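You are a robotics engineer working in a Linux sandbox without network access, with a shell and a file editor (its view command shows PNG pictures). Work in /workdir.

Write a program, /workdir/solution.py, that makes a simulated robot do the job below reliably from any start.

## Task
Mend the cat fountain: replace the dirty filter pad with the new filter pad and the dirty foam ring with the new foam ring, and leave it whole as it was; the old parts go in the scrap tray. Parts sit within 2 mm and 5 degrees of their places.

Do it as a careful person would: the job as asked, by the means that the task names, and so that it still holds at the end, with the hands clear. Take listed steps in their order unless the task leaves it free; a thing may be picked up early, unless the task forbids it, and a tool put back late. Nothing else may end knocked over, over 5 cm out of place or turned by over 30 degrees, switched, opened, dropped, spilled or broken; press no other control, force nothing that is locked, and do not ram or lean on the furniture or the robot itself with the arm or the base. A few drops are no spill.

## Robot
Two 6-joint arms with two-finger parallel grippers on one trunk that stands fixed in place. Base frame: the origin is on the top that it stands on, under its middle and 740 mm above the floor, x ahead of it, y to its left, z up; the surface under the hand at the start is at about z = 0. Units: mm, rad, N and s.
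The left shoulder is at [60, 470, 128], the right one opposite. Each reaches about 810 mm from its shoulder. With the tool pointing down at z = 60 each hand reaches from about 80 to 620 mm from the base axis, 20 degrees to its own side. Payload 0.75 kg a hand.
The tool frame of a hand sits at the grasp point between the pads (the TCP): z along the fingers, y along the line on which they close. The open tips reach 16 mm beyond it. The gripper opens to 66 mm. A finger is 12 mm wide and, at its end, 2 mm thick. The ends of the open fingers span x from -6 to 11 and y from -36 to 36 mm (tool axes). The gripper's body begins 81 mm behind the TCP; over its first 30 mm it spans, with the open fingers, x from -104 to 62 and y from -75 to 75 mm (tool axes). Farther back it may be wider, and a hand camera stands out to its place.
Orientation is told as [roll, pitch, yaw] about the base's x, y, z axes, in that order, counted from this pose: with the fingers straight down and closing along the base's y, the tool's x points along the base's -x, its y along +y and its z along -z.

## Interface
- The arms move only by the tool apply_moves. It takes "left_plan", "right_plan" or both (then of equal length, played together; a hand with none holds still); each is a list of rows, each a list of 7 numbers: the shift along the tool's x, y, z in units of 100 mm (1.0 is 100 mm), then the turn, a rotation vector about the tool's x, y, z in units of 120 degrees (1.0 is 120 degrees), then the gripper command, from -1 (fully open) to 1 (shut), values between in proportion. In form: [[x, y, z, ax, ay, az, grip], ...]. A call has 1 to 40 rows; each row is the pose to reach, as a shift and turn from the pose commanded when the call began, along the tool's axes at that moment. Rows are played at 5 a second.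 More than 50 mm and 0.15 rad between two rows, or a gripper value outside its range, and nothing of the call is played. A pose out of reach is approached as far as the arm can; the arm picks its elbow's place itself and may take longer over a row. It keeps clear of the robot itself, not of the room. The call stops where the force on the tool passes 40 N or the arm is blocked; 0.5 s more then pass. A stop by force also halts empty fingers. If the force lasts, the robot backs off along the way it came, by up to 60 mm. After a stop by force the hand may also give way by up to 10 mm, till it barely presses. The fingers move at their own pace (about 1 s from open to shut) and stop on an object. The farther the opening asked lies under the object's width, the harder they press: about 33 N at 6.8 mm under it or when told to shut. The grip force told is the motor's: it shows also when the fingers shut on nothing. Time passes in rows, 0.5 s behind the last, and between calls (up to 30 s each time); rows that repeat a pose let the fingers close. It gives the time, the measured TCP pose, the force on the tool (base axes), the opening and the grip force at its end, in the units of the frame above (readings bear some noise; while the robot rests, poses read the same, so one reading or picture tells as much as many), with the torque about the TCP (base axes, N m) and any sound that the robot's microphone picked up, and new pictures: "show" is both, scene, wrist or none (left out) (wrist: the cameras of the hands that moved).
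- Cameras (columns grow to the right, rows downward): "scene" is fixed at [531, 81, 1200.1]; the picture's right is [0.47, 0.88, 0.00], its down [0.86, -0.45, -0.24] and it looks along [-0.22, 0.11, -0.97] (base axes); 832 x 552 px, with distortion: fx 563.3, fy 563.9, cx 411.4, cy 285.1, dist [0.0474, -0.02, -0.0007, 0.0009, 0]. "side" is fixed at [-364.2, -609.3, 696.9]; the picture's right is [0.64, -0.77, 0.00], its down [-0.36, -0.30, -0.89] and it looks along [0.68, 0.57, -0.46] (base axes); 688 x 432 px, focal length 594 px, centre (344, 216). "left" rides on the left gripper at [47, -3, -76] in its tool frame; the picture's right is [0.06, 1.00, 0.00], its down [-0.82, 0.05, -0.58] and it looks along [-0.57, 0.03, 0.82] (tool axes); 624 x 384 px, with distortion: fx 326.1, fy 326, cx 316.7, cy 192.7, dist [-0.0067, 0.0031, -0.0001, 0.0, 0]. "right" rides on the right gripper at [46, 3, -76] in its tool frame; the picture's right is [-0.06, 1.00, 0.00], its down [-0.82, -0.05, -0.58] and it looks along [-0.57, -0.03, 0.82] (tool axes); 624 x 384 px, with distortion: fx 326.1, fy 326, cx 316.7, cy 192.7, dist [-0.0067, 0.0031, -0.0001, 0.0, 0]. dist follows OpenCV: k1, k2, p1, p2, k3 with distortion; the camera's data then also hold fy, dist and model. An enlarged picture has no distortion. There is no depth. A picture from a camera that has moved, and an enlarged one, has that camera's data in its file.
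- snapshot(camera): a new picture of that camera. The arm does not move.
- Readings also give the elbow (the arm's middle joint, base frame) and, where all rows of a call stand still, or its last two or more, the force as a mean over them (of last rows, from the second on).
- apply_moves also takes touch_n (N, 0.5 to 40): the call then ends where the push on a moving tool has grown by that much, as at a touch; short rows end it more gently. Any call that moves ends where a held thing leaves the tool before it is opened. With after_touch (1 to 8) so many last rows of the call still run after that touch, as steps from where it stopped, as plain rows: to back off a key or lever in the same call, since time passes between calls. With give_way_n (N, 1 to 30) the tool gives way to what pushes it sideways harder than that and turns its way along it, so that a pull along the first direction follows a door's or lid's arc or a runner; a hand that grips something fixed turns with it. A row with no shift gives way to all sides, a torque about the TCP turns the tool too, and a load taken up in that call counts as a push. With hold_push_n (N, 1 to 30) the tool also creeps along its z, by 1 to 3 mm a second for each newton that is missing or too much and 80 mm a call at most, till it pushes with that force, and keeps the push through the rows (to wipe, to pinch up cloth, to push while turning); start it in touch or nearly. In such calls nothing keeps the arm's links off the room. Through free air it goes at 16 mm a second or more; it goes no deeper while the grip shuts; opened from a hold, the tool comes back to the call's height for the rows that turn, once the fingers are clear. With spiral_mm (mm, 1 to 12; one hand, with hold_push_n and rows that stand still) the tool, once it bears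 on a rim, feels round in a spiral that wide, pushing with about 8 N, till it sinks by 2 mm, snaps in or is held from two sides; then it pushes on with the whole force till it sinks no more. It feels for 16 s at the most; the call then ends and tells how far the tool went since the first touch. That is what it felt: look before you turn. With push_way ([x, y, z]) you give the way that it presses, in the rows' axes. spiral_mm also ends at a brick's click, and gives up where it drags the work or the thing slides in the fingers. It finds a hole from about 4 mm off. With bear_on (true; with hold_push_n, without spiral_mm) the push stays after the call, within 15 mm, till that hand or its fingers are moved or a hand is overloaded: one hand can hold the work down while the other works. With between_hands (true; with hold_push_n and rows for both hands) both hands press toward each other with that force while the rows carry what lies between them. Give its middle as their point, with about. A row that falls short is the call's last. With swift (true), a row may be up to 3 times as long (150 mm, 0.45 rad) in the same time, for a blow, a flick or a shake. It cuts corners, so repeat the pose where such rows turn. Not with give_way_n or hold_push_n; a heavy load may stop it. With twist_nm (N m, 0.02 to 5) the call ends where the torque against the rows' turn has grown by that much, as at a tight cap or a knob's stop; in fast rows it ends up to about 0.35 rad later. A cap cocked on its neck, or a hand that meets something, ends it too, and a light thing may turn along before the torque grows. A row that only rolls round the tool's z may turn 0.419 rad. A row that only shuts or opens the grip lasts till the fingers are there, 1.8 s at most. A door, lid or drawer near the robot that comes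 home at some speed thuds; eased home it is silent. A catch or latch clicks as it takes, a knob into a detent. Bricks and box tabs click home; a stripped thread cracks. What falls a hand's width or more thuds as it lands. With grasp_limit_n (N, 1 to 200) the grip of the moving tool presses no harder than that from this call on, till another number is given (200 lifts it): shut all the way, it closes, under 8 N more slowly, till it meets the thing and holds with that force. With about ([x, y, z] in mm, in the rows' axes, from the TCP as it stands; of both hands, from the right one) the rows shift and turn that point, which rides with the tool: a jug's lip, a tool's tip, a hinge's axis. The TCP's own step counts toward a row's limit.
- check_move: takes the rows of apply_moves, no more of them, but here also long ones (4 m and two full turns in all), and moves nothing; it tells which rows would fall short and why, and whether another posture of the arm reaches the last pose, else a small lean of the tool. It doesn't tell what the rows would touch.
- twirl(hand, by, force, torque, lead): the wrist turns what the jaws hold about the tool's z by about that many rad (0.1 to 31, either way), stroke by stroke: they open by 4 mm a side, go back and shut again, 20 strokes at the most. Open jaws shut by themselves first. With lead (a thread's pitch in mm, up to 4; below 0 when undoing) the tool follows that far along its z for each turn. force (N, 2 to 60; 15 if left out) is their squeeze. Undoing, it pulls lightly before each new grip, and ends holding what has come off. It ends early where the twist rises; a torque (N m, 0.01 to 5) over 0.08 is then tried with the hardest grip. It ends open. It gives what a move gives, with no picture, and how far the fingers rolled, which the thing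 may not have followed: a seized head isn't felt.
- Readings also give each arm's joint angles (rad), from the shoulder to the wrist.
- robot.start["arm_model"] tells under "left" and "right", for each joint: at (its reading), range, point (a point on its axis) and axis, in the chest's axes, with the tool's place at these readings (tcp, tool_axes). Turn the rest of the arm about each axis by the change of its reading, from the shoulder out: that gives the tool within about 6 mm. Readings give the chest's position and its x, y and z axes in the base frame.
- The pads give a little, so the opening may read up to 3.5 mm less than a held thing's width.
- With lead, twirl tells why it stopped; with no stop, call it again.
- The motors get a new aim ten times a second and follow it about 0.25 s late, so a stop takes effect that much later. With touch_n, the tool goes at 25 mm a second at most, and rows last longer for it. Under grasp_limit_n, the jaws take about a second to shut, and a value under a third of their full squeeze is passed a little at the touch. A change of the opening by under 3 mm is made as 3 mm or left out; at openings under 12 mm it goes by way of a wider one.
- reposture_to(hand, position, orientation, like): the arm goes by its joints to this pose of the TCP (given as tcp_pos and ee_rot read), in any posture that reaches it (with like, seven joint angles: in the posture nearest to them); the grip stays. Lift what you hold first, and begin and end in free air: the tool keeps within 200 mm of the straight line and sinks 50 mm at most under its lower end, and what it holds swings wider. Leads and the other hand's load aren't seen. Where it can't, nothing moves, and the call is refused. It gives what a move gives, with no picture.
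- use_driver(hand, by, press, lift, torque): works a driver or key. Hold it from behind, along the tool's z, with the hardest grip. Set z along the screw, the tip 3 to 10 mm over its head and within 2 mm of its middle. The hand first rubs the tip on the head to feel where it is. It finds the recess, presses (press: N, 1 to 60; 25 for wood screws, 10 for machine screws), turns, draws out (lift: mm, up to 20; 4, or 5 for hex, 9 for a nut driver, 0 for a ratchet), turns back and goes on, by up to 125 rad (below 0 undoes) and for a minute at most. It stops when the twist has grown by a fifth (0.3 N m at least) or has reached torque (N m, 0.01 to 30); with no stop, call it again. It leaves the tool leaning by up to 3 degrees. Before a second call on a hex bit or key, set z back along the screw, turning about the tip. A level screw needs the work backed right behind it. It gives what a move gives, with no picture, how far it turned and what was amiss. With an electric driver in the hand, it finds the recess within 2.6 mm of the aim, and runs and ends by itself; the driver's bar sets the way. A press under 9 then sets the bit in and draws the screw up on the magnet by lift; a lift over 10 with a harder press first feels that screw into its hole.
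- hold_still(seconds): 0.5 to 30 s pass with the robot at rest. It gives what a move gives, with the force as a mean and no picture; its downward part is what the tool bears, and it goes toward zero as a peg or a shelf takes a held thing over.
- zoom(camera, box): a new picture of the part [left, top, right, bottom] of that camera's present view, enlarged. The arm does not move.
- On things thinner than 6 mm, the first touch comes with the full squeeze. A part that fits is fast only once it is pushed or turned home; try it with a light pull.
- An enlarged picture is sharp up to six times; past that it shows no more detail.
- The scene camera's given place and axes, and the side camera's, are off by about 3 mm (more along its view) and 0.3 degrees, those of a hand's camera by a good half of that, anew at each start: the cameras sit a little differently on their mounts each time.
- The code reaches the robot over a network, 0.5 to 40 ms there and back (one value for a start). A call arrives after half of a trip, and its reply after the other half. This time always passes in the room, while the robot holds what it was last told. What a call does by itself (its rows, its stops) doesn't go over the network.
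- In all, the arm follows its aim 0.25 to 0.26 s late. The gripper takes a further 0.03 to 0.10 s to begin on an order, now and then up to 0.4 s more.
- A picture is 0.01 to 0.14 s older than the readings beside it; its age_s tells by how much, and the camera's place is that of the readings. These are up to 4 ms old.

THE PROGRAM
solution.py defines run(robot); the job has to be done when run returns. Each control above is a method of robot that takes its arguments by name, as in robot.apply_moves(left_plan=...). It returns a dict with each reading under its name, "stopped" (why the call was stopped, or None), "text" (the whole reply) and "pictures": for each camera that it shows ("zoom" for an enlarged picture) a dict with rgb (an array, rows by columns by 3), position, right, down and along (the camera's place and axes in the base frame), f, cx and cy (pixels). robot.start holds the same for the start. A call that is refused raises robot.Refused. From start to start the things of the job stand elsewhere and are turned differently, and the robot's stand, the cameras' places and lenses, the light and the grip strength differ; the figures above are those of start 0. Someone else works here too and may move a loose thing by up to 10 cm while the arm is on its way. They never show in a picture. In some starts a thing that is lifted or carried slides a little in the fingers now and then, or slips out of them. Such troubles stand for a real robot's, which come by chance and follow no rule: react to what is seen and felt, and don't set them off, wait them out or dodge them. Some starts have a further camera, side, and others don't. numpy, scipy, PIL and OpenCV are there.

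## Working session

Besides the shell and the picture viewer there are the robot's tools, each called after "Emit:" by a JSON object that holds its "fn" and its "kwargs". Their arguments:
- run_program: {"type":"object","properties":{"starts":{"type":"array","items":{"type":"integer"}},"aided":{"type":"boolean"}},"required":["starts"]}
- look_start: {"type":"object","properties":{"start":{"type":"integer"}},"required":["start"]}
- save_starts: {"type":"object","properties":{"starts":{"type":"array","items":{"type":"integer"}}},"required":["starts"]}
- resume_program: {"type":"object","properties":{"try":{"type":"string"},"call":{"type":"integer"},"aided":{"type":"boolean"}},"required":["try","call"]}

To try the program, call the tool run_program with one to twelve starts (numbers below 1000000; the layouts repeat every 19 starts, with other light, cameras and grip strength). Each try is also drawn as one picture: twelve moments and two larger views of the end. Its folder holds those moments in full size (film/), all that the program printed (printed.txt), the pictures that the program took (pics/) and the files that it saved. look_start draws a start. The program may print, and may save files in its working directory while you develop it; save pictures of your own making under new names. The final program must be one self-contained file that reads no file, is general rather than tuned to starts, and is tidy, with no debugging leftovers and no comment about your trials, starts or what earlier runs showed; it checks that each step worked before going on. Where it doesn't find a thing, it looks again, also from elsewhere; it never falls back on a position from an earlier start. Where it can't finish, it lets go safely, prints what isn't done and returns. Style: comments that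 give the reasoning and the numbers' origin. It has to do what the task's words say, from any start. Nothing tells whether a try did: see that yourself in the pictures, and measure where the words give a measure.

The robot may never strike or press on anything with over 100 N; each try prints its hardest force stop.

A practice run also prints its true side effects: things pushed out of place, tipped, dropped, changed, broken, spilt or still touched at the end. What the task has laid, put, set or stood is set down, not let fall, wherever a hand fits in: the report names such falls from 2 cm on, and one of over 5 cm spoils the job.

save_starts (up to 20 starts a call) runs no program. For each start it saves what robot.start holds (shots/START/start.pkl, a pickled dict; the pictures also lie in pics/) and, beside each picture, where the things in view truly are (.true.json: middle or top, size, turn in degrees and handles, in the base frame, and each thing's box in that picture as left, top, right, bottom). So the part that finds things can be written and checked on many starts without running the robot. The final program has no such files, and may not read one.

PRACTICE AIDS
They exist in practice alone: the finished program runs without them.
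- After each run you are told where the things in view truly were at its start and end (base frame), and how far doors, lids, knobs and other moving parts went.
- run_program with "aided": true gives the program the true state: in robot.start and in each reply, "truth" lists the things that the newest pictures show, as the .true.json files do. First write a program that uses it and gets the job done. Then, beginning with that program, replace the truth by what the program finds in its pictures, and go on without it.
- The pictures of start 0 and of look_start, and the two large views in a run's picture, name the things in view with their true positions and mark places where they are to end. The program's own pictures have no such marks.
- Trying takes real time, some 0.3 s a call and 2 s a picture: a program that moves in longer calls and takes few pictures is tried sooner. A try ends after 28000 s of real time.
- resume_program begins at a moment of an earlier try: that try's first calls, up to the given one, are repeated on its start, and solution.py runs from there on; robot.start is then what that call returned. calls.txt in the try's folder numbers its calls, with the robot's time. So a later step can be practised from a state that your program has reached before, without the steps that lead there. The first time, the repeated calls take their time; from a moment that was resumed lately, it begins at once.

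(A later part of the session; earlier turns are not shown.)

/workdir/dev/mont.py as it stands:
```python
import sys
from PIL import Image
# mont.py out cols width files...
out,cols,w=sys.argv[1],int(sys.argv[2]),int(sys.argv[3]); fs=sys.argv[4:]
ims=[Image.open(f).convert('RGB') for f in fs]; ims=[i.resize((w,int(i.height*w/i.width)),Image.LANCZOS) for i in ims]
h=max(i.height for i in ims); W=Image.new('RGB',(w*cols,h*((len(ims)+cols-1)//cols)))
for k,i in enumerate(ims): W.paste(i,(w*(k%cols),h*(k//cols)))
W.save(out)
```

View /tmp/m.png

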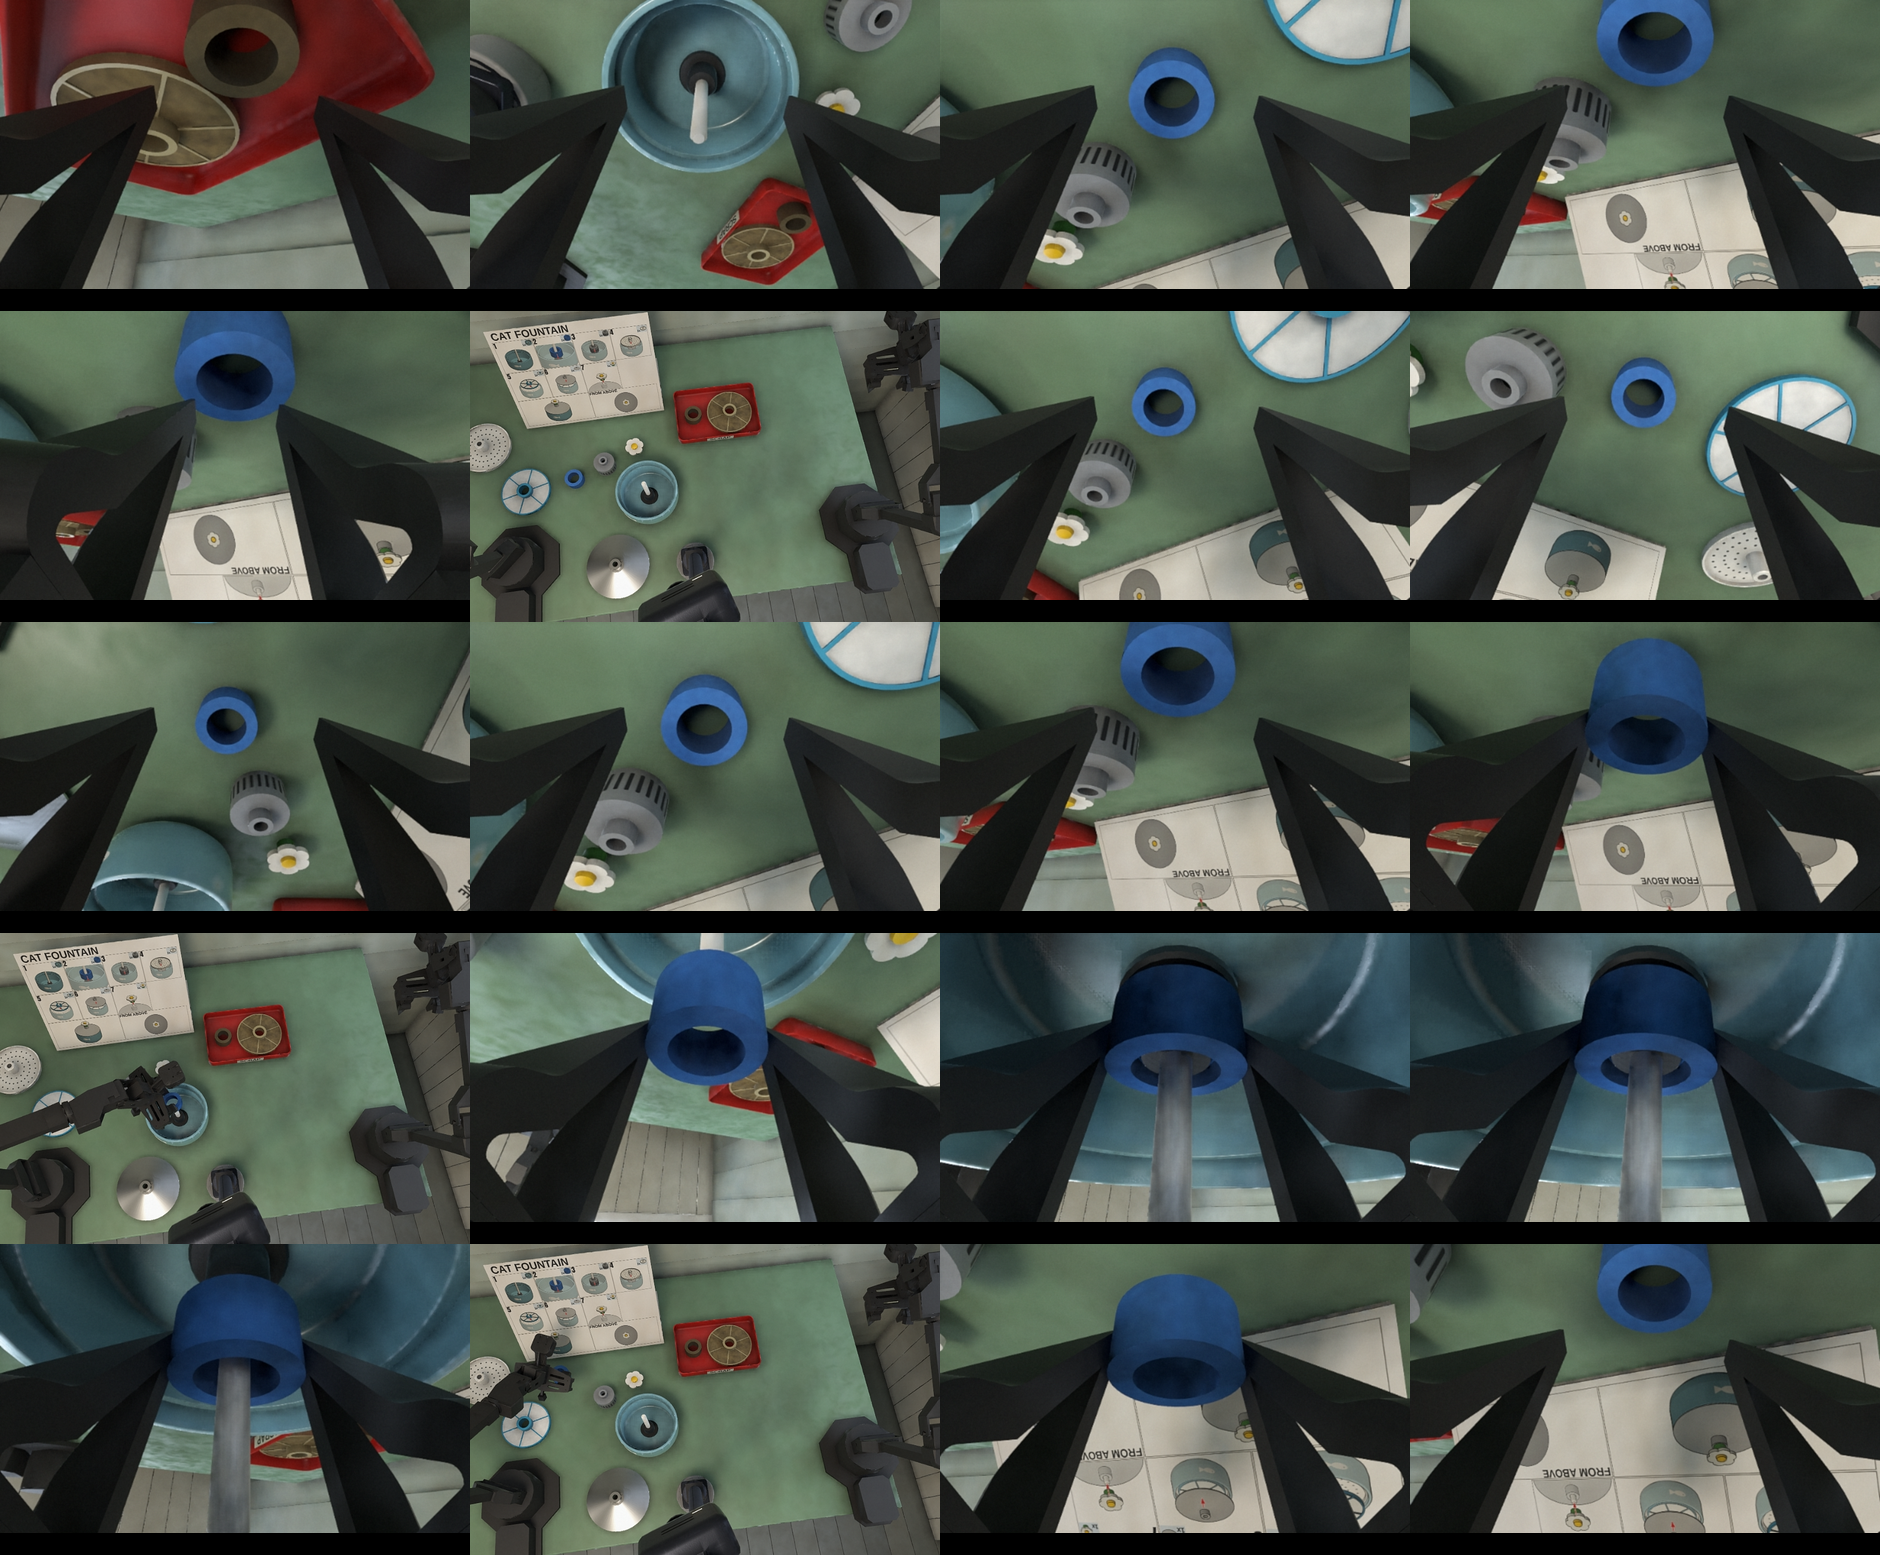

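```bash
cd /workdir; sed -n 1675,2119p solution.py
```

```text
    # ------------------------------------------------------------ gripping

    def other(self, arm):
        return self.right if arm is self.left else self.left

    def lower(self, arm, goal, up=UP):
        """Straight down to the goal, in steps that are short at first and at the end, where something may be met.
        Gives the height at which the hand was held up, or 0."""
        top = height = max((arm.pose().p - goal.p) @ up, 1)
        pushes = []
        while height > 0:
            height = max(height - np.clip(min((top - height) / 2, height - 2), 4, 15), 0)
            arm.line(goal.moved(height * up), stride=6, trust=0.3 if height > 3 else 0)
            lag, push = (arm.pose().p - goal.p) @ up - height, arm.reading("force") @ up
            # Friction alone leaves the hand up to 3 mm high; a thing in the way adds 1.3 to 3 N for each mm.
            if lag > 6 or (lag > 3.5 and push > np.median(pushes or [5]) + 5):
                return height + lag
            pushes.append(push)
        return 0.0

    def grips(self, arm, part, onward):
        """The (yaw, lean) at which the hand can take the part, the best first: at the part's own lean, with room and
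        with little twist. onward gives the cost of going on with a grip. In the fountain, the part's own lean is the
        one that has room."""
        threaded, upright = part in self.world.stack, part.pose.tilt < 30 * DEG
        maps = [self.world.heights(margin, but=part) for margin in (0, 5, 20)]
        skin, bearing, costs = arm.skin(part.width + SPARE), arm.bearing(part.pose.p), {}
        leans = {part.lean} | (set() if threaded else set(np.arange(-60, 61, 10) * DEG))
        for twist, lean in itertools.product(TWISTS if upright else np.arange(-150, 151, 10) * DEG, leans):
            if part.notches and upright:
                twist += wrap(part.pose.yaw - bearing - twist, part.notches)
            grasp = part.grasp(bearing + twist, lean)
            grip, points = grasp.inverse() * part.pose, grasp.carry(skin)
            body = points[skin[:, 2] < -20]
            rooms = [np.inf if threaded else self.table.clearance(body, heights) for heights in maps]
            if points[:, 2].min() > 1 and rooms[0] > 3 and grasp.tilt > 118 * DEG and arm.reaches(grasp):
                # A twist by 1 rad costs 1. Anything is better than a near miss, and a twist better than a new grip.
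                crowding = np.clip(1 - np.array(rooms[1:]) / 15, 0, 1) @ [30, 2]
                slant = 0 if part.on_its_head() else math.pi - grasp.tilt
                askew = 12 * (lean != part.lean) * upright + 6 * (lean_of(grip) ** 2 + slant ** 2)
                costs[bearing + twist, lean] = twist ** 2 + crowding + askew + 20 * grasp.R[2, 1] ** 2 + onward(grip)
        return sorted(costs, key=costs.get)[:60]

    def pick(self, arm, part, onward=lambda grip: 0):
        world = self.world
        self.locate(arm, part)
        threaded = part in world.stack
        if threaded and part.home_yaw is None:
            part.home_yaw = part.pose.yaw
        part.pinch, part.width = part.foot_hold if part.on_its_head() else part.hold
        arm.set_fingers(part.width + SPARE)
        # The fingertips, 8 mm below the pinch, come in 20 mm over the top of the part or the tube.
        top = max(part.pose.carry(part.shape.skin)[:, 2].max(), TUBE_TOP if threaded else 0)
        hover = max(top + 28 - part.pose.at(part.pinch)[2], 35)
        grips = self.grips(arm, part, onward)
        grip = grips[self.travel(arm, [part.grasp(*grip).raised(hover) for grip in grips], hover)]
        # The fingers have 11 mm to spare a side: they come along the part's axis if that stands askew.
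        up = part.pose.R[:, 2] if part.pose.tilt < 40 * DEG else UP
        for height in (hover, 35) if hover > 60 else (hover,):
            if height < hover and self.lower(arm, part.grasp(*grip).moved(height * up), up):
                raise Setback(f"something is in the way to the {part.name}")
            if not world.sight(arm, part):
                raise Setback(f"the {part.name} is no longer there")
            arm.settle(part.grasp(*grip).moved(height * up))
        if self.lower(arm, part.grasp(*grip), up) > 4:
            raise Setback(f"the fingers did not get down beside the {part.name}")
        if part in (world.dome, world.cage) and not part.notches:
            self.turn_to_flats(arm, part, *grip)
        if not part.empty < arm.set_fingers(0, part.force) < part.width + 4:
            arm.set_fingers(part.width + SPARE)
            part.touched()
            raise Setback(f"the fingers did not close on the {part.name}")
        self.lift(arm, part, grip[0])

    def turn_to_flats(self, arm, part, yaw, lean):
        """The collars of the dome and the cage are slightly eight-sided. Gripped off their flats they spin in the
        fingers, and no mark would show it. The width, which varies by 2 mm, tells where the flats are."""
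        turns, widths = np.array([-15, 0, 15]) * DEG, []
        for angle in turns:
            arm.line(part.grasp(yaw + angle, lean))
            widths.append(arm.set_fingers(0, part.force))
            arm.set_fingers(part.width + SPARE)
        yaw += np.angle(-np.dot(widths, np.exp(8j * turns))) / 8
        part.pose = part.pose.spun(yaw - part.pose.yaw)
        part.home_yaw, part.notches = part.pose.yaw, 45 * DEG
        arm.line(part.grasp(yaw, lean))

    def lift(self, arm, part, yaw):
        """Takes the gripped part off the table or off the tube."""
        world = self.world
        if part.shape is RING:
            part.pose = part.pose.spun(yaw - part.pose.yaw)         # so that it is squeezed along its y axis
        grip = arm.pose().inverse() * part.pose
        arm.grip = grip.moved([0, -grip.at(part.pinch)[1], 0])      # closing brings it to the middle
        lifted = part.pose.raised(25)
        if part in world.stack:
            lifted = standing(world.bowl.pose.p, TUBE_TOP + 15, part.pose.yaw)
            world.stack.remove(part)
            world.bowl.touched()
        arm.held, part.pose = part, None
        part.touched()
        arm.line(lifted * arm.grip.inverse(), stride=8, trust=0)
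        self.check_grip(arm)

    def check_grip(self, arm):
        """Measures how the part lies in the fingers. It may have slid, swung about the line between them, or gone. A
        disc that is held by its rim shows only edge on, so there the fingers' width has to tell."""
        part, view, tool = arm.held, arm.look(), arm.pose()
        shape, width = part.shape, arm.reading("width")
        if shape is RING:
            shape = Squeezed(RING, min(1, (width + 1.2) / part.width))      # the pads give by 1.2 mm
        model, best = Model([(shape, Pose())]), Sighting(None)
        for swing in np.array([0, 8, -8, 18, -18, 30, -30, 45, -45] if width > part.core else []) * DEG:
            guess = tool * Pose(PINCH, turn_y(swing)) * arm.grip.moved(-PINCH)
            seen = search(view, model, guess, spread(2, 2, 2.9, 5), 8, depths=(0, 4), tries=2)
            best = max(best, seen, key=lambda one: one.merit)
            if best.share > 0.75:
                break
        if is_found(best):
            arm.grip = tool.inverse() * best.pose
        elif arm.set_fingers(0, part.force) < part.empty:       # only fingers that shut on nothing open in the air
            arm.set_fingers(part.width + SPARE)
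            arm.held = None
            self.world.lose(part, tool * arm.grip)
            raise Setback(f"the {part.name} has slipped out")

    def let_go(self, arm, place, rise):
        part, by_rim = arm.held, arm.held.width == RIM_HEIGHT
        arm.set_fingers(FULL_OPENING if by_rim else part.width + SPARE)
        arm.held, part.pose = None, place
        if by_rim:      # it lies on the lower finger, which dips to the table, half way upright, and draws back
            fingers = arm.pose().R[:, 2]
            pose = Pose(arm.pose().p - 60 * fingers, turn_between(fingers, fingers - UP) @ arm.pose().R)
            arm.line(pose.raised(3 - pose.carry(arm.skin(FULL_OPENING))[:, 2].min()), stride=8)
        arm.line(arm.pose().raised(rise), stride=10)

    def fetch(self, arm, part, onward=lambda grip: 0):
        """Gets the part into this hand. What lies too far or too awkwardly for it, the other one puts down between
        them."""
        other = self.other(arm)
        if arm.held is part:
            return
        if other.held is not part and part not in self.world.stack:
            reach = REACH if self.world.stands(part) else 0
            if apart(part.pose.p, arm.shoulder) > max(reach, apart(part.pose.p, other.shoulder)):
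                self.take_over(other, part)
                self.pick(other, part)
        if other.held is part:
            self.put_down(other, self.free_points(part, np.maximum(*(self.table.distances(either.shoulder)
                                                                     for either in self.arms))))
        self.take_over(arm, part)
        self.pick(arm, part, onward)

    def take_over(self, arm, part):
        """One arm works at a time. The right one is calibrated when it is first needed, on something that stands
        upright, and measures the tray."""
        self.rest(self.other(arm))
        if len(arm.calibration.records) < 4:
            self.calibrate(arm, part if self.world.stands(part) else self.world.bowl, [(0, 0), (-45, 15), (30, 15)])
        if arm is self.right and not arm.has_measured(self.world.tray):
            self.locate(arm, self.world.tray)

    # ------------------------------------------------------------ putting down

    def places(self, arm, points, margin):
        """The held part standing at these points, turned so that the hand has room and twists least. After a fall it
        may be held so askew, or by its rim, that it has to be tipped to keep the hand off the table. It then rights
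        itself, or, if it is held by its foot, topples onto its side; 12 mm of air let the hand turn it far enough."""
        heights, skin = self.world.heights(margin), arm.skin(arm.held.width + SPARE)
        body = skin[skin[:, 2] < -20]
        axis = heading(math.atan2(arm.grip.R[2, 0], -arm.grip.R[2, 1]))     # level, and across the fingers
        for tip in range(0, 120, 5):
            lying = Pose(R=turn(tip * DEG * axis))
            lying = lying.raised(12 * (tip > 45) - lying.carry(arm.held.shape.skin)[:, 2].min())
            tool = lying * arm.grip.inverse()
            if tool.carry(body)[:, 2].min() > 13:
                break
        hand_yaw = Pose(R=tool.R @ TOOL_DOWN).yaw
        for point in points:
            turned = (standing(point, point[2], arm.bearing(point) + twist - hand_yaw)
                      for twist in sorted(TWISTS, key=abs))
            free = (place * lying for place in turned if arm.reaches((place * tool).raised(LOOSE))
                    and self.table.clearance((place * tool).carry(body), heights) > 12)
            yield from itertools.islice(free, 1)

    def put_down(self, arm, points, margin=20):
        """Stands the held part at the first of these points that the hand can serve, and sees where it stands."""
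        part, places = arm.held, list(itertools.islice(self.places(arm, points, margin), 30))
        place = places[self.travel(arm, [place.raised(LOOSE) * arm.grip.inverse() for place in places], LOOSE)]
        self.review()
        self.check_grip(arm)
        if self.lower(arm, place.raised(-2) * arm.grip.inverse()) > 10:
            if self.world.in_tray(place.p):
                self.world.tray.touched()       # it is not where it was taken to be
            else:
                self.table.block(place.p)
            raise Setback(f"something is in the way of the {part.name}")
        self.let_go(arm, standing(place.p, self.world.level(part, place.p), place.yaw), 45)
        if place.tilt > 45 * DEG:
            self.world.lose(part, place)
            raise Setback(f"the {part.name} has toppled onto its side")
        if not self.world.sight(arm, part):
            self.locate(arm, part)

    def free_points(self, part, costs):
        """Points on the table with room for the part, the cheapest first by this map of costs."""
        gap = self.table.room(self.world.things()) - part.shape.radius
        # A ring, or a part that will lie on its side, is taken up again by a leaning hand, whose body needs room too.
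        wanted = 110 if part.lean or (part.pinch, part.width) != part.hold else 45
        costs = np.where(gap > 10, costs + 3 * np.maximum(0, wanted - gap), np.inf).ravel()
        return [self.table.points.reshape(-1, 3)[cell] for cell in np.argsort(costs)[:1500:5] if costs[cell] < np.inf]

    def set_aside(self, arm):
        self.put_down(arm, self.free_points(arm.held, self.table.distances(arm.pose().p)))

    def park(self, part):
        """Near the fountain and at an easy reach, but not where the arms pass things to each other."""
        arm, table = self.left, self.table
        if not self.world.stands(part):
            self.fetch(arm, part)
            costs = (0.2 * table.distances(self.world.bowl.pose.p)
                     + 2 * np.maximum(0, np.abs(table.distances(arm.shoulder) - 360) - 100)
                     + 3 * np.maximum(0, 90 + part.shape.radius - table.points[..., 1]))
            self.put_down(arm, self.free_points(part, costs))
        if not self.world.stands(part):
            raise Setback(f"the {part.name} does not stand")

    def tray_points(self, part):
        """The pad goes to the tray's right end, which leaves the left one, within the left arm's reach, to the ring."""
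        world, tray = self.world, self.world.tray.pose
        if part is world.old_pad:
            spots = itertools.product((-40, -20, 0, 20, 40), (0,))
        else:
            spots = itertools.product((70, 82, -70, -82), (0, 20, -20, 40, -40))
        points = [tray.carry([math.copysign(1, tray.R[1, 0]) * along, across, TRAY_FLOOR]) for along, across in spots]
        return [point for point in points if all(apart(point, other.pose.p) > part.shape.radius + other.shape.radius + 6
                                                 for other in world.parts if other.pose)]

    def scrap(self, part):
        left, right, world = self.left, self.right, self.world
        if part in world.stack:
            self.fetch(left, part)
        if left.held is part is world.old_ring and right.has_measured(world.tray):
            with contextlib.suppress(NoWay):
                self.put_down(left, self.tray_points(part), 5)
        if right.held and not right.has_measured(world.tray):
            self.set_aside(right)           # to see the tray with an empty hand
        if not world.is_scrapped(part):
            self.fetch(right, part)
            self.put_down(right, self.tray_points(part), 5)
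        if not world.is_scrapped(part):
            raise Setback(f"the {part.name} is not inside the tray")

    # ------------------------------------------------------------ putting together

    def seat_for(self, part, grip):
        """The part's pose in the fountain, and the hand's twist there. A part goes back turned as it was; a new pad
        as the old one was, as far as its spokes tell; a new ring has no marks, so the hand chooses."""
        world = self.world
        centre = world.bowl.pose.p
        twist_at_zero = Pose(R=grip.R.T @ TOOL_DOWN).yaw - self.left.bearing(centre)
        if part is world.new_ring or part.home_yaw is None:
            twist = 0.0
        elif part is world.new_pad:
            twist = wrap(part.home_yaw + twist_at_zero, part.shape.period)
        else:
            twist = wrap(part.home_yaw + twist_at_zero)
        return standing(centre, part.seat, twist - twist_at_zero), twist

    def install(self, part):
        arm, world = self.left, self.world
        if part in world.stack:
            self.inspect(part)
        if not world.is_home(part):
            if arm.held and not (arm.has_measured(world.bowl) and part.goes_in(arm.grip)):
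                self.park(part)             # to see the fountain with an empty hand, or to take a better grip
            if not arm.has_measured(world.bowl) and part not in world.stack:
                self.rest(self.right)
                self.locate(arm, world.bowl)
            self.fetch(arm, part, lambda grip: self.seat_for(part, grip)[1] ** 2)
            self.thread(part)
            self.inspect(part)
        if not world.is_home(part):
            raise Setback(f"the {part.name} does not sit in its place")

    def inspect(self, part):
        views = [self.locate(self.left, part, twist * DEG) for twist in (55, -55)]
        self.world.gauge(self.left, part, views)

    def thread(self, part):
        """Lowers the held part over the tube, down to its seat."""
        arm, world = self.left, self.world
        hover = TUBE_TOP + 12 - part.seat
        if part.goes_in(arm.grip):
            world.bowl.touched()            # whatever goes wrong from here on, the fountain is measured anew
            self.travel(arm, [self.seat_for(part, arm.grip)[0].raised(hover) * arm.grip.inverse()], hover)
            self.review()
            self.check_grip(arm)
        if not part.goes_in(arm.grip):
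            raise Setback(f"the {part.name} lies badly in the fingers")
        seat = self.seat_for(part, arm.grip)[0]
        tool = seat * arm.grip.inverse()
        # The hand drifts by a millimetre or two as it goes down, so it is set right before each close fit.
        for gate in part.gates:
            if self.lower(arm, tool.raised(gate + 5 - part.seat)):
                raise Setback(f"the {part.name} jams on the tube")
            arm.settle(tool.raised(gate + 5 - part.seat), arm.grip.p)
        # Foam drags on the ring and the cage, so they are pushed home. The others are let go just over their seats,
        # as leaning on the stack can make the light pad skip sideways.
        gap = -2 if part in (world.new_ring, world.cage) else 1.3
        self.lower(arm, tool.raised(gap))
        self.check_grip(arm)
        foot = arm.pose().carry(arm.grip.p)
        if foot[2] > part.seat + gap + 6:
            raise Setback(f"the {part.name} jams above its seat")
        if part in (world.holder, world.new_pad) and apart(foot, seat.p) < 4:       # their play adds up to over 2 mm
            arm.settle(seat.raised(gap) * arm.grip.inverse(), arm.grip.p)
        world.stack.append(part)
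        self.let_go(arm, seat, max(TUBE_TOP + 28 - part.seat - part.pinch, 45))

    # ------------------------------------------------------------ when something goes wrong

    def rise(self, arm):
        """Straight up, until the hand and what it holds are over all that is near."""
        skin, heights, pose = arm.skin(arm.reading("width")), self.world.heights(5), arm.pose()
        height = min(20 - self.table.clearance(pose.carry(skin), np.maximum(heights, LOOSE - 20)), 160)
        if height > 3:
            arm.line(pose.raised(height), stride=8, trust=0)

    def rim_grips(self, arm, part):
        """The (yaw, lean, depth) at which the hand has room to take a flipped disc: the deepest, flattest and least
        twisted first, and such that its weight does not swing it about the fingers' line. 11 mm is all that fits under
        a pad; the dome springs out of so short a grip."""
        heights, skin, costs = self.world.heights(10, but=part), arm.skin(RIM_OPENING), {}
        for twist, lean, depth in itertools.product(TWISTS, (50, -50, 60, -60, 75, -75, 90, -90), (11, 18, 28)):
            way = arm.bearing(part.pose.p) + twist, lean * DEG, depth
            grasp = part.rim_grasp(*way)[0]
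            points = grasp.carry(skin)
            room = self.table.clearance(points[skin[:, 2] < -20], heights)
            if room > 5 and points[:, 2].min() > -2 and grasp.tilt > 118 * DEG and arm.reaches(grasp):
                costs[way] = twist ** 2 - 5 * abs(lean) * DEG - depth / 2 + 40 * grasp.R[2, 0] ** 2
        return sorted(costs, key=costs.get)[:60]

    def turn_over(self, part):
        """A flipped disc is taken by its rim and laid over like a page."""
        arm = max(self.arms, key=lambda arm: len(self.rim_grips(arm, part)))
        self.take_over(arm, part)
        self.locate(arm, part)
        arm.set_fingers(RIM_OPENING)
        ways, back = self.rim_grips(arm, part), Pose().raised(-40)      # the last 40 mm go along the fingers
        way = ways[self.travel(arm, [part.rim_grasp(*way)[0] * back for way in ways])]
        self.world.sight(arm, part)
        grasp, grip = part.rim_grasp(*way)
        arm.settle(grasp * back)
        if self.lower(arm, grasp, -grasp.R[:, 2]) > 4:
            arm.line(grasp * back)
            raise Setback(f"the fingers did not get round the rim of the {part.name}")
        arm.set_fingers(0, part.force)
        arm.held, arm.grip, part.pose, part.width = part, grip, None, RIM_HEIGHT
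        self.rise(arm)
        self.check_grip(arm)
        self.set_aside(arm)

    def recover(self, reason):
        """Gets the hands into free air, finds what has fallen, and turns a flipped disc back over."""
        for arm in self.arms:
            if arm.held:
                self.check_grip(arm)        # fingers that have lost their part may have shut on the tube
            self.rise(arm)
            if arm.held:
                self.check_grip(arm)        # a part that was jammed may have stayed behind
            if isinstance(reason, NoWay):
                self.rest(arm)
        for part in self.world.parts:
            if part.lost_at is not None and part.pose is None:
                self.trace(part)
            part.lost_at = None
            if part.is_flipped():
                self.turn_over(part)

    def insist(self, step, *arguments):
        """Each step begins by seeing how things stand, so after a setback it is simply begun again."""
        reason = None
        for _ in range(10):
            try:
                if reason:
                    self.recover(reason)
                return step(*arguments)
            except Setback as setback:
                reason = setback
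        raise DeadEnd(reason)

    # ------------------------------------------------------------ the whole

    def check_tray(self, part):
        """With the arms at rest, the scene camera has to show the part inside the tray."""
        for arm in self.arms:
            self.rest(arm)
        self.review()
        close = self.world.close_up(self.world.scene(), part.pose.p, part.shape.radius) if part.pose else None
        if close and not is_found(search(close, self.world.model(part), part.pose, spread(8, 3, 3), 15, spins=3)):
            self.take_over(self.right, part)
            self.locate(self.right, part)
        self.scrap(part)

    def withdraw(self, arm):
        """Empties the hand and takes it away. With no way to a free spot, the part is set on whatever lies below."""
        if arm.held:
            with contextlib.suppress(NoWay):
                self.set_aside(arm)
        if arm.held:
            self.lower(arm, arm.pose().raised(-arm.pose().carry(arm.skin(FULL_OPENING))[:, 2].min()))
            self.let_go(arm, arm.pose() * arm.grip, LOOSE)
        self.rest(arm)

    def mend(self):
        world = self.world
        self.table.take_in(self.link.first_picture("scene"))
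        self.insist(self.prepare)
        for part in world.stack[::-1]:
            self.insist(self.scrap if part.dirty else self.park, part)
        world.new_pad.home_yaw = world.old_pad.home_yaw
        for part in world.mended:
            self.insist(self.install, part)
        for part in (world.old_pad, world.old_ring):
            self.insist(self.check_tray, part)

    def undone(self):
        world = self.world
        return ([f"the {part.name} is not in the scrap tray" for part in (world.old_pad, world.old_ring)
                 if not world.is_scrapped(part)]
                + [f"the {part.name} is not in its place" for part in world.mended if not world.is_home(part)])


def run(robot):
    job = Job(robot)
    try:
        job.mend()
    except DeadEnd as reason:
        print(f"Cannot finish: {reason}.")
    for arm in job.arms:
        with contextlib.suppress(DeadEnd):
            job.insist(job.withdraw, arm)
    undone = job.undone()
    print("Not done: " + "; ".join(undone) + "." if undone else "The fountain is mended.")
```

```bash
cd /workdir; for r in runs/075_start710009 runs/075_start710011 runs/075_start710008 runs/076_start710013 runs/076_start710021 runs/076_start710023 runs/076_start710019 runs/075_start710001; do echo "== $r"; ls $r/pics | grep png | sed 's/.png//; s/_left/l/; s/_right/r/; s/_scene/S/; s/_zoom/z/' | tr '\n' ' '; echo; done
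```

```text
== runs/075_start710009
000l 000r 000S 000_side 001l 006r 007S 008z 010z 011z 013z 018l 023l 028l 032l 037l 042l 048l 053l 058l 062l 067l 072l 081l 086l 105l 110S 111l 125l 130l 135l 162l 167S 168l 181l 185l 191l 201l 215l 219S 220l 232l 241r 245r 249r 254r 258r 263r 274r 282S 287l 291l 296l 305r 310r 321r 326S 327r 338r 346l 351l 360l 371l 375S 376l 388l 392l 398l 409l 430l 435S 436l 448l 452l 457l 473l 483l 488S 489l 500l 504l 508l 513l 525l 529S 530l 551l 558l 562l 566l 571l 587l 592S 593l 618l 625l 629l 633l 638l 651l 656S 657l 679l 685l 689l 694l 699l 712l 716S 717l 738l 746l 750l 754l 760l 770l 774S 775l 797l 803l 807l 811l 817l 829l 833S 834l 842l 848l 852l 856S 857S 858z 859S 860S 861z 
== runs/075_start710011
000l 000r 000S 000_side 001l 005r 006S 007z 009z 010z 012z 017l 022l 027l 031l 036l 041l 046l 051l 056l 061l 066l 070l 079l 084l 100l 105S 106l 120l 124l 130l 156l 160S 161l 173l 177l 183l 195l 206l 210S 211l 224l 233r 237r 242r 246r 250r 255r 271r 275S 276r 288r 296l 301l 311l 321l 326S 327l 338l 342l 348l 362l 386l 390S 391l 403l 407l 413l 426l 437l 441S 442l 453l 457l 461l 467l 478l 482S 483l 509l 515l 519l 523l 528l 539l 543l 549S 554l 558l 562l 567l 571l 576l 587l 588l 590l 595S 596l 608l 612l 617l 631l 635S 636l 660l 666l 671l 675l 680l 691l 695S 696l 712l 720l 724l 728l 734l 744l 748S 749l 766l 773l 777l 781l 787l 800l 804S 805l 824l 830l 834l 838l 843l 855l 859S 860l 868l 874l 878l 882S 883S 884z 885S 886S 887z 
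== runs/075_start710008
000l 000r 000S 000_side 001l 005r 006S 007z 009z 010z 011z 017l 022l 027l 031l 036l 041l 046l 051l 056l 061l 066l 070l 079l 085l 098l 103S 104l 118l 123l 128l 156l 161S 162l 175l 180l 185l 197l 209l 214S 215l 227l 236r 240r 244r 249r 253r 258r 271r 275S 276r 288r 296l 301l 311l 321l 326S 327l 339l 343l 349l 359l 381l 387S 392l 396l 400l 405l 410l 421l 434l 438S 439l 451l 455l 460l 475l 486l 491S 492l 503l 507l 511l 516l 529l 533S 534l 555l 562l 566l 570l 575l 589l 594S 595l 620l 627l 631l 635l 640l 651l 655S 656l 674l 680l 684l 689l 694l 705l 709S 710l 728l 734l 738l 743l 748l 759l 763S 764l 789l 795l 799l 803l 809l 823l 827S 828l 837l 843l 847l 851S 852S 853z 854S 855S 856z 
== runs/076_start710013
000l 000r 000S 000_side 001l 006r 007S 008z 010z 011z 012z 018l 023l 028l 032l 037l 042l 047l 052l 057l 061l 066l 071l 080l 085l 099l 103S 104l 117l 121l 127l 153l 157S 158l 171l 175l 181l 191l 202l 206S 207l 220l 229r 233r 238r 242r 246r 251r 264r 269S 270r 282r 290l 295l 304l 314l 321S 326l 330l 334l 339l 344l 353l 364l 368S 369l 381l 385l 391l 404l 426l 433S 438l 442l 446l 451l 456l 467l 478l 482S 483l 495l 499l 504l 517l 527l 531S 532l 543l 547l 551l 556l 573l 577S 578l 599l 605l 610l 614l 619l 630l 634S 635l 662l 668l 673l 677l 682l 695l 699S 700l 716l 724l 728l 732l 738l 749l 753S 754l 771l 777l 781l 785l 790l 802l 806S 807l 826l 832l 836l 840l 845l 860l 864S 865l 874l 880l 884l 888S 889S 890z 891S 892S 893z 
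== runs/076_start710021
000l 000r 000S 000_side 001l 005r 006S 007z 009z 010z 011z 017l 022l 027l 031l 036l 041l 046l 051l 056l 060l 065l 070l 079l 084l 097l 102S 103l 117l 122l 127l 158l 162S 163l 176l 181l 186l 200l 211l 218S 223l 227l 232l 236l 242l 251l 262l 267S 268l 279l 288r 292r 296r 301r 305r 310r 324r 328S 329r 340r 348l 353l 363l 373l 377S 378l 390l 394l 400l 412l 437l 441S 442l 454l 458l 463l 477l 487l 492S 493l 504l 508l 512l 517l 534l 538S 539l 561l 568l 572l 576l 580l 585l 595l 600S 601l 628l 635l 639l 643l 648l 662l 667l 673S 678l 682l 686l 690l 694l 699l 711l 715l 721S 726l 730l 734l 738l 742l 747l 762l 766S 767l 785l 793l 797l 801l 806l 817l 821S 822l 843l 849l 853l 857l 863l 879l 883S 884l 904l 910l 914l 918l 923l 936l 940S 941l 953l 959l 963l 967S 968S 969z 970S 971S 972z 
== runs/076_start710023
000l 000r 000S 000_side 001l 006r 007S 008z 009z 011z 012z 018l 023l 028l 032l 037l 042l 048l 053l 058l 062l 067l 072l 081l 086l 098l 103S 104l 118l 123l 128l 154l 159S 160l 173l 178l 183l 193l 204l 211S 216l 220l 225l 230l 235l 248l 259l 263S 264l 275l 284r 288r 292r 297r 301r 306r 318r 322S 323r 334r 342l 347l 359l 369l 373S 374l 386l 390l 396l 412l 433l 438S 439l 451l 455l 460l 474l 484l 489S 490l 501l 505l 509l 513l 519l 531l 535S 536l 557l 564l 568l 572l 577l 589l 593S 594l 620l 627l 631l 635l 640l 650l 654S 655l 671l 683l 687l 692l 697l 708l 712S 713l 734l 740l 744l 749l 754l 765l 769S 770l 791l 797l 801l 805l 810l 827l 831S 832l 842l 848l 852l 856S 857S 858z 859S 860S 861z 
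== runs/076_start710019
000l 000r 000S 000_side 001l 006r 007S 008z 010z 011z 012z 018l 023l 028l 032l 037l 042l 048l 053l 058l 062l 067l 072l 081l 086l 100l 105S 106l 120l 124l 130l 156l 161S 162l 174l 179l 184l 196l 207l 212S 213l 225l 234r 238r 242r 247r 251r 256r 268r 272S 273r 285r 293l 298l 308l 318l 323S 324l 336l 341l 346l 359l 384l 388S 389l 401l 405l 411l 425l 437l 441S 442l 453l 457l 461l 467l 480l 484S 485l 508l 515l 519l 523l 528l 539l 543S 544l 569l 576l 580l 584l 589l 600l 604S 605l 621l 627l 631l 636l 641l 651l 655S 656l 673l 679l 683l 688l 692l 696l 701l 711l 721l 726S 727l 747l 753l 757l 762l 767l 777l 781S 782l 799l 805l 809l 813l 818l 830l 834S 835l 843l 849l 853l 857S 858S 859z 860S 861S 862z 
== runs/075_start710001
000l 000r 000S 000_side 001l 006r 007S 008z 010z 011z 013z 018l 023l 028l 033l 038l 043l 048l 053l 058l 062l 067l 072l 081l 086l 105l 110S 111l 125l 129l 135l 161l 165S 166l 179l 183l 189l 205l 216l 221S 222l 235l 244r 248r 252r 256r 261r 266r 277r 281S 282r 294r 302l 307l 322l 334l 338S 339l 351l 356l 361l 378l 399l 403S 404l 416l 420l 425l 443l 455l 459S 460l 471l 475l 479l 484l 496l 500S 501l 521l 528l 532l 536l 541l 552l 557S 558l 582l 589l 593l 597l 602l 607l 611l 616l 628l 632S 633l 652l 658l 662l 667l 672l 683l 687S 688l 710l 716l 720l 725l 730l 745l 749S 750l 771l 777l 781l 785l 791l 806l 810S 811l 820l 826l 830l 834S 835S 836z 837S 838S 839z 
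```

```bash
cd /workdir; m(){ out=$1; r=$2; shift 2; fs=""; for n in "$@"; do fs="$fs $(ls runs/$r/pics/${n}_*.png)"; done; python3 dev/mont.py $out 5 380 $fs; }
m /tmp/m1.png 075_start710009 220 232 263 274 282 287 291 296 305 310 321 326 327 338 346
m /tmp/m2.png 075_start710011 523 528 539 543 549 554 571 576 587 588 590 595 596 608 631
m /tmp/m3.png 076_start710021 186 200 211 218 223 242 251 262 267 268 648 662 667 673 678 699 711 715 721 726 747 762 766 767 785
```

```text
(no output)
```

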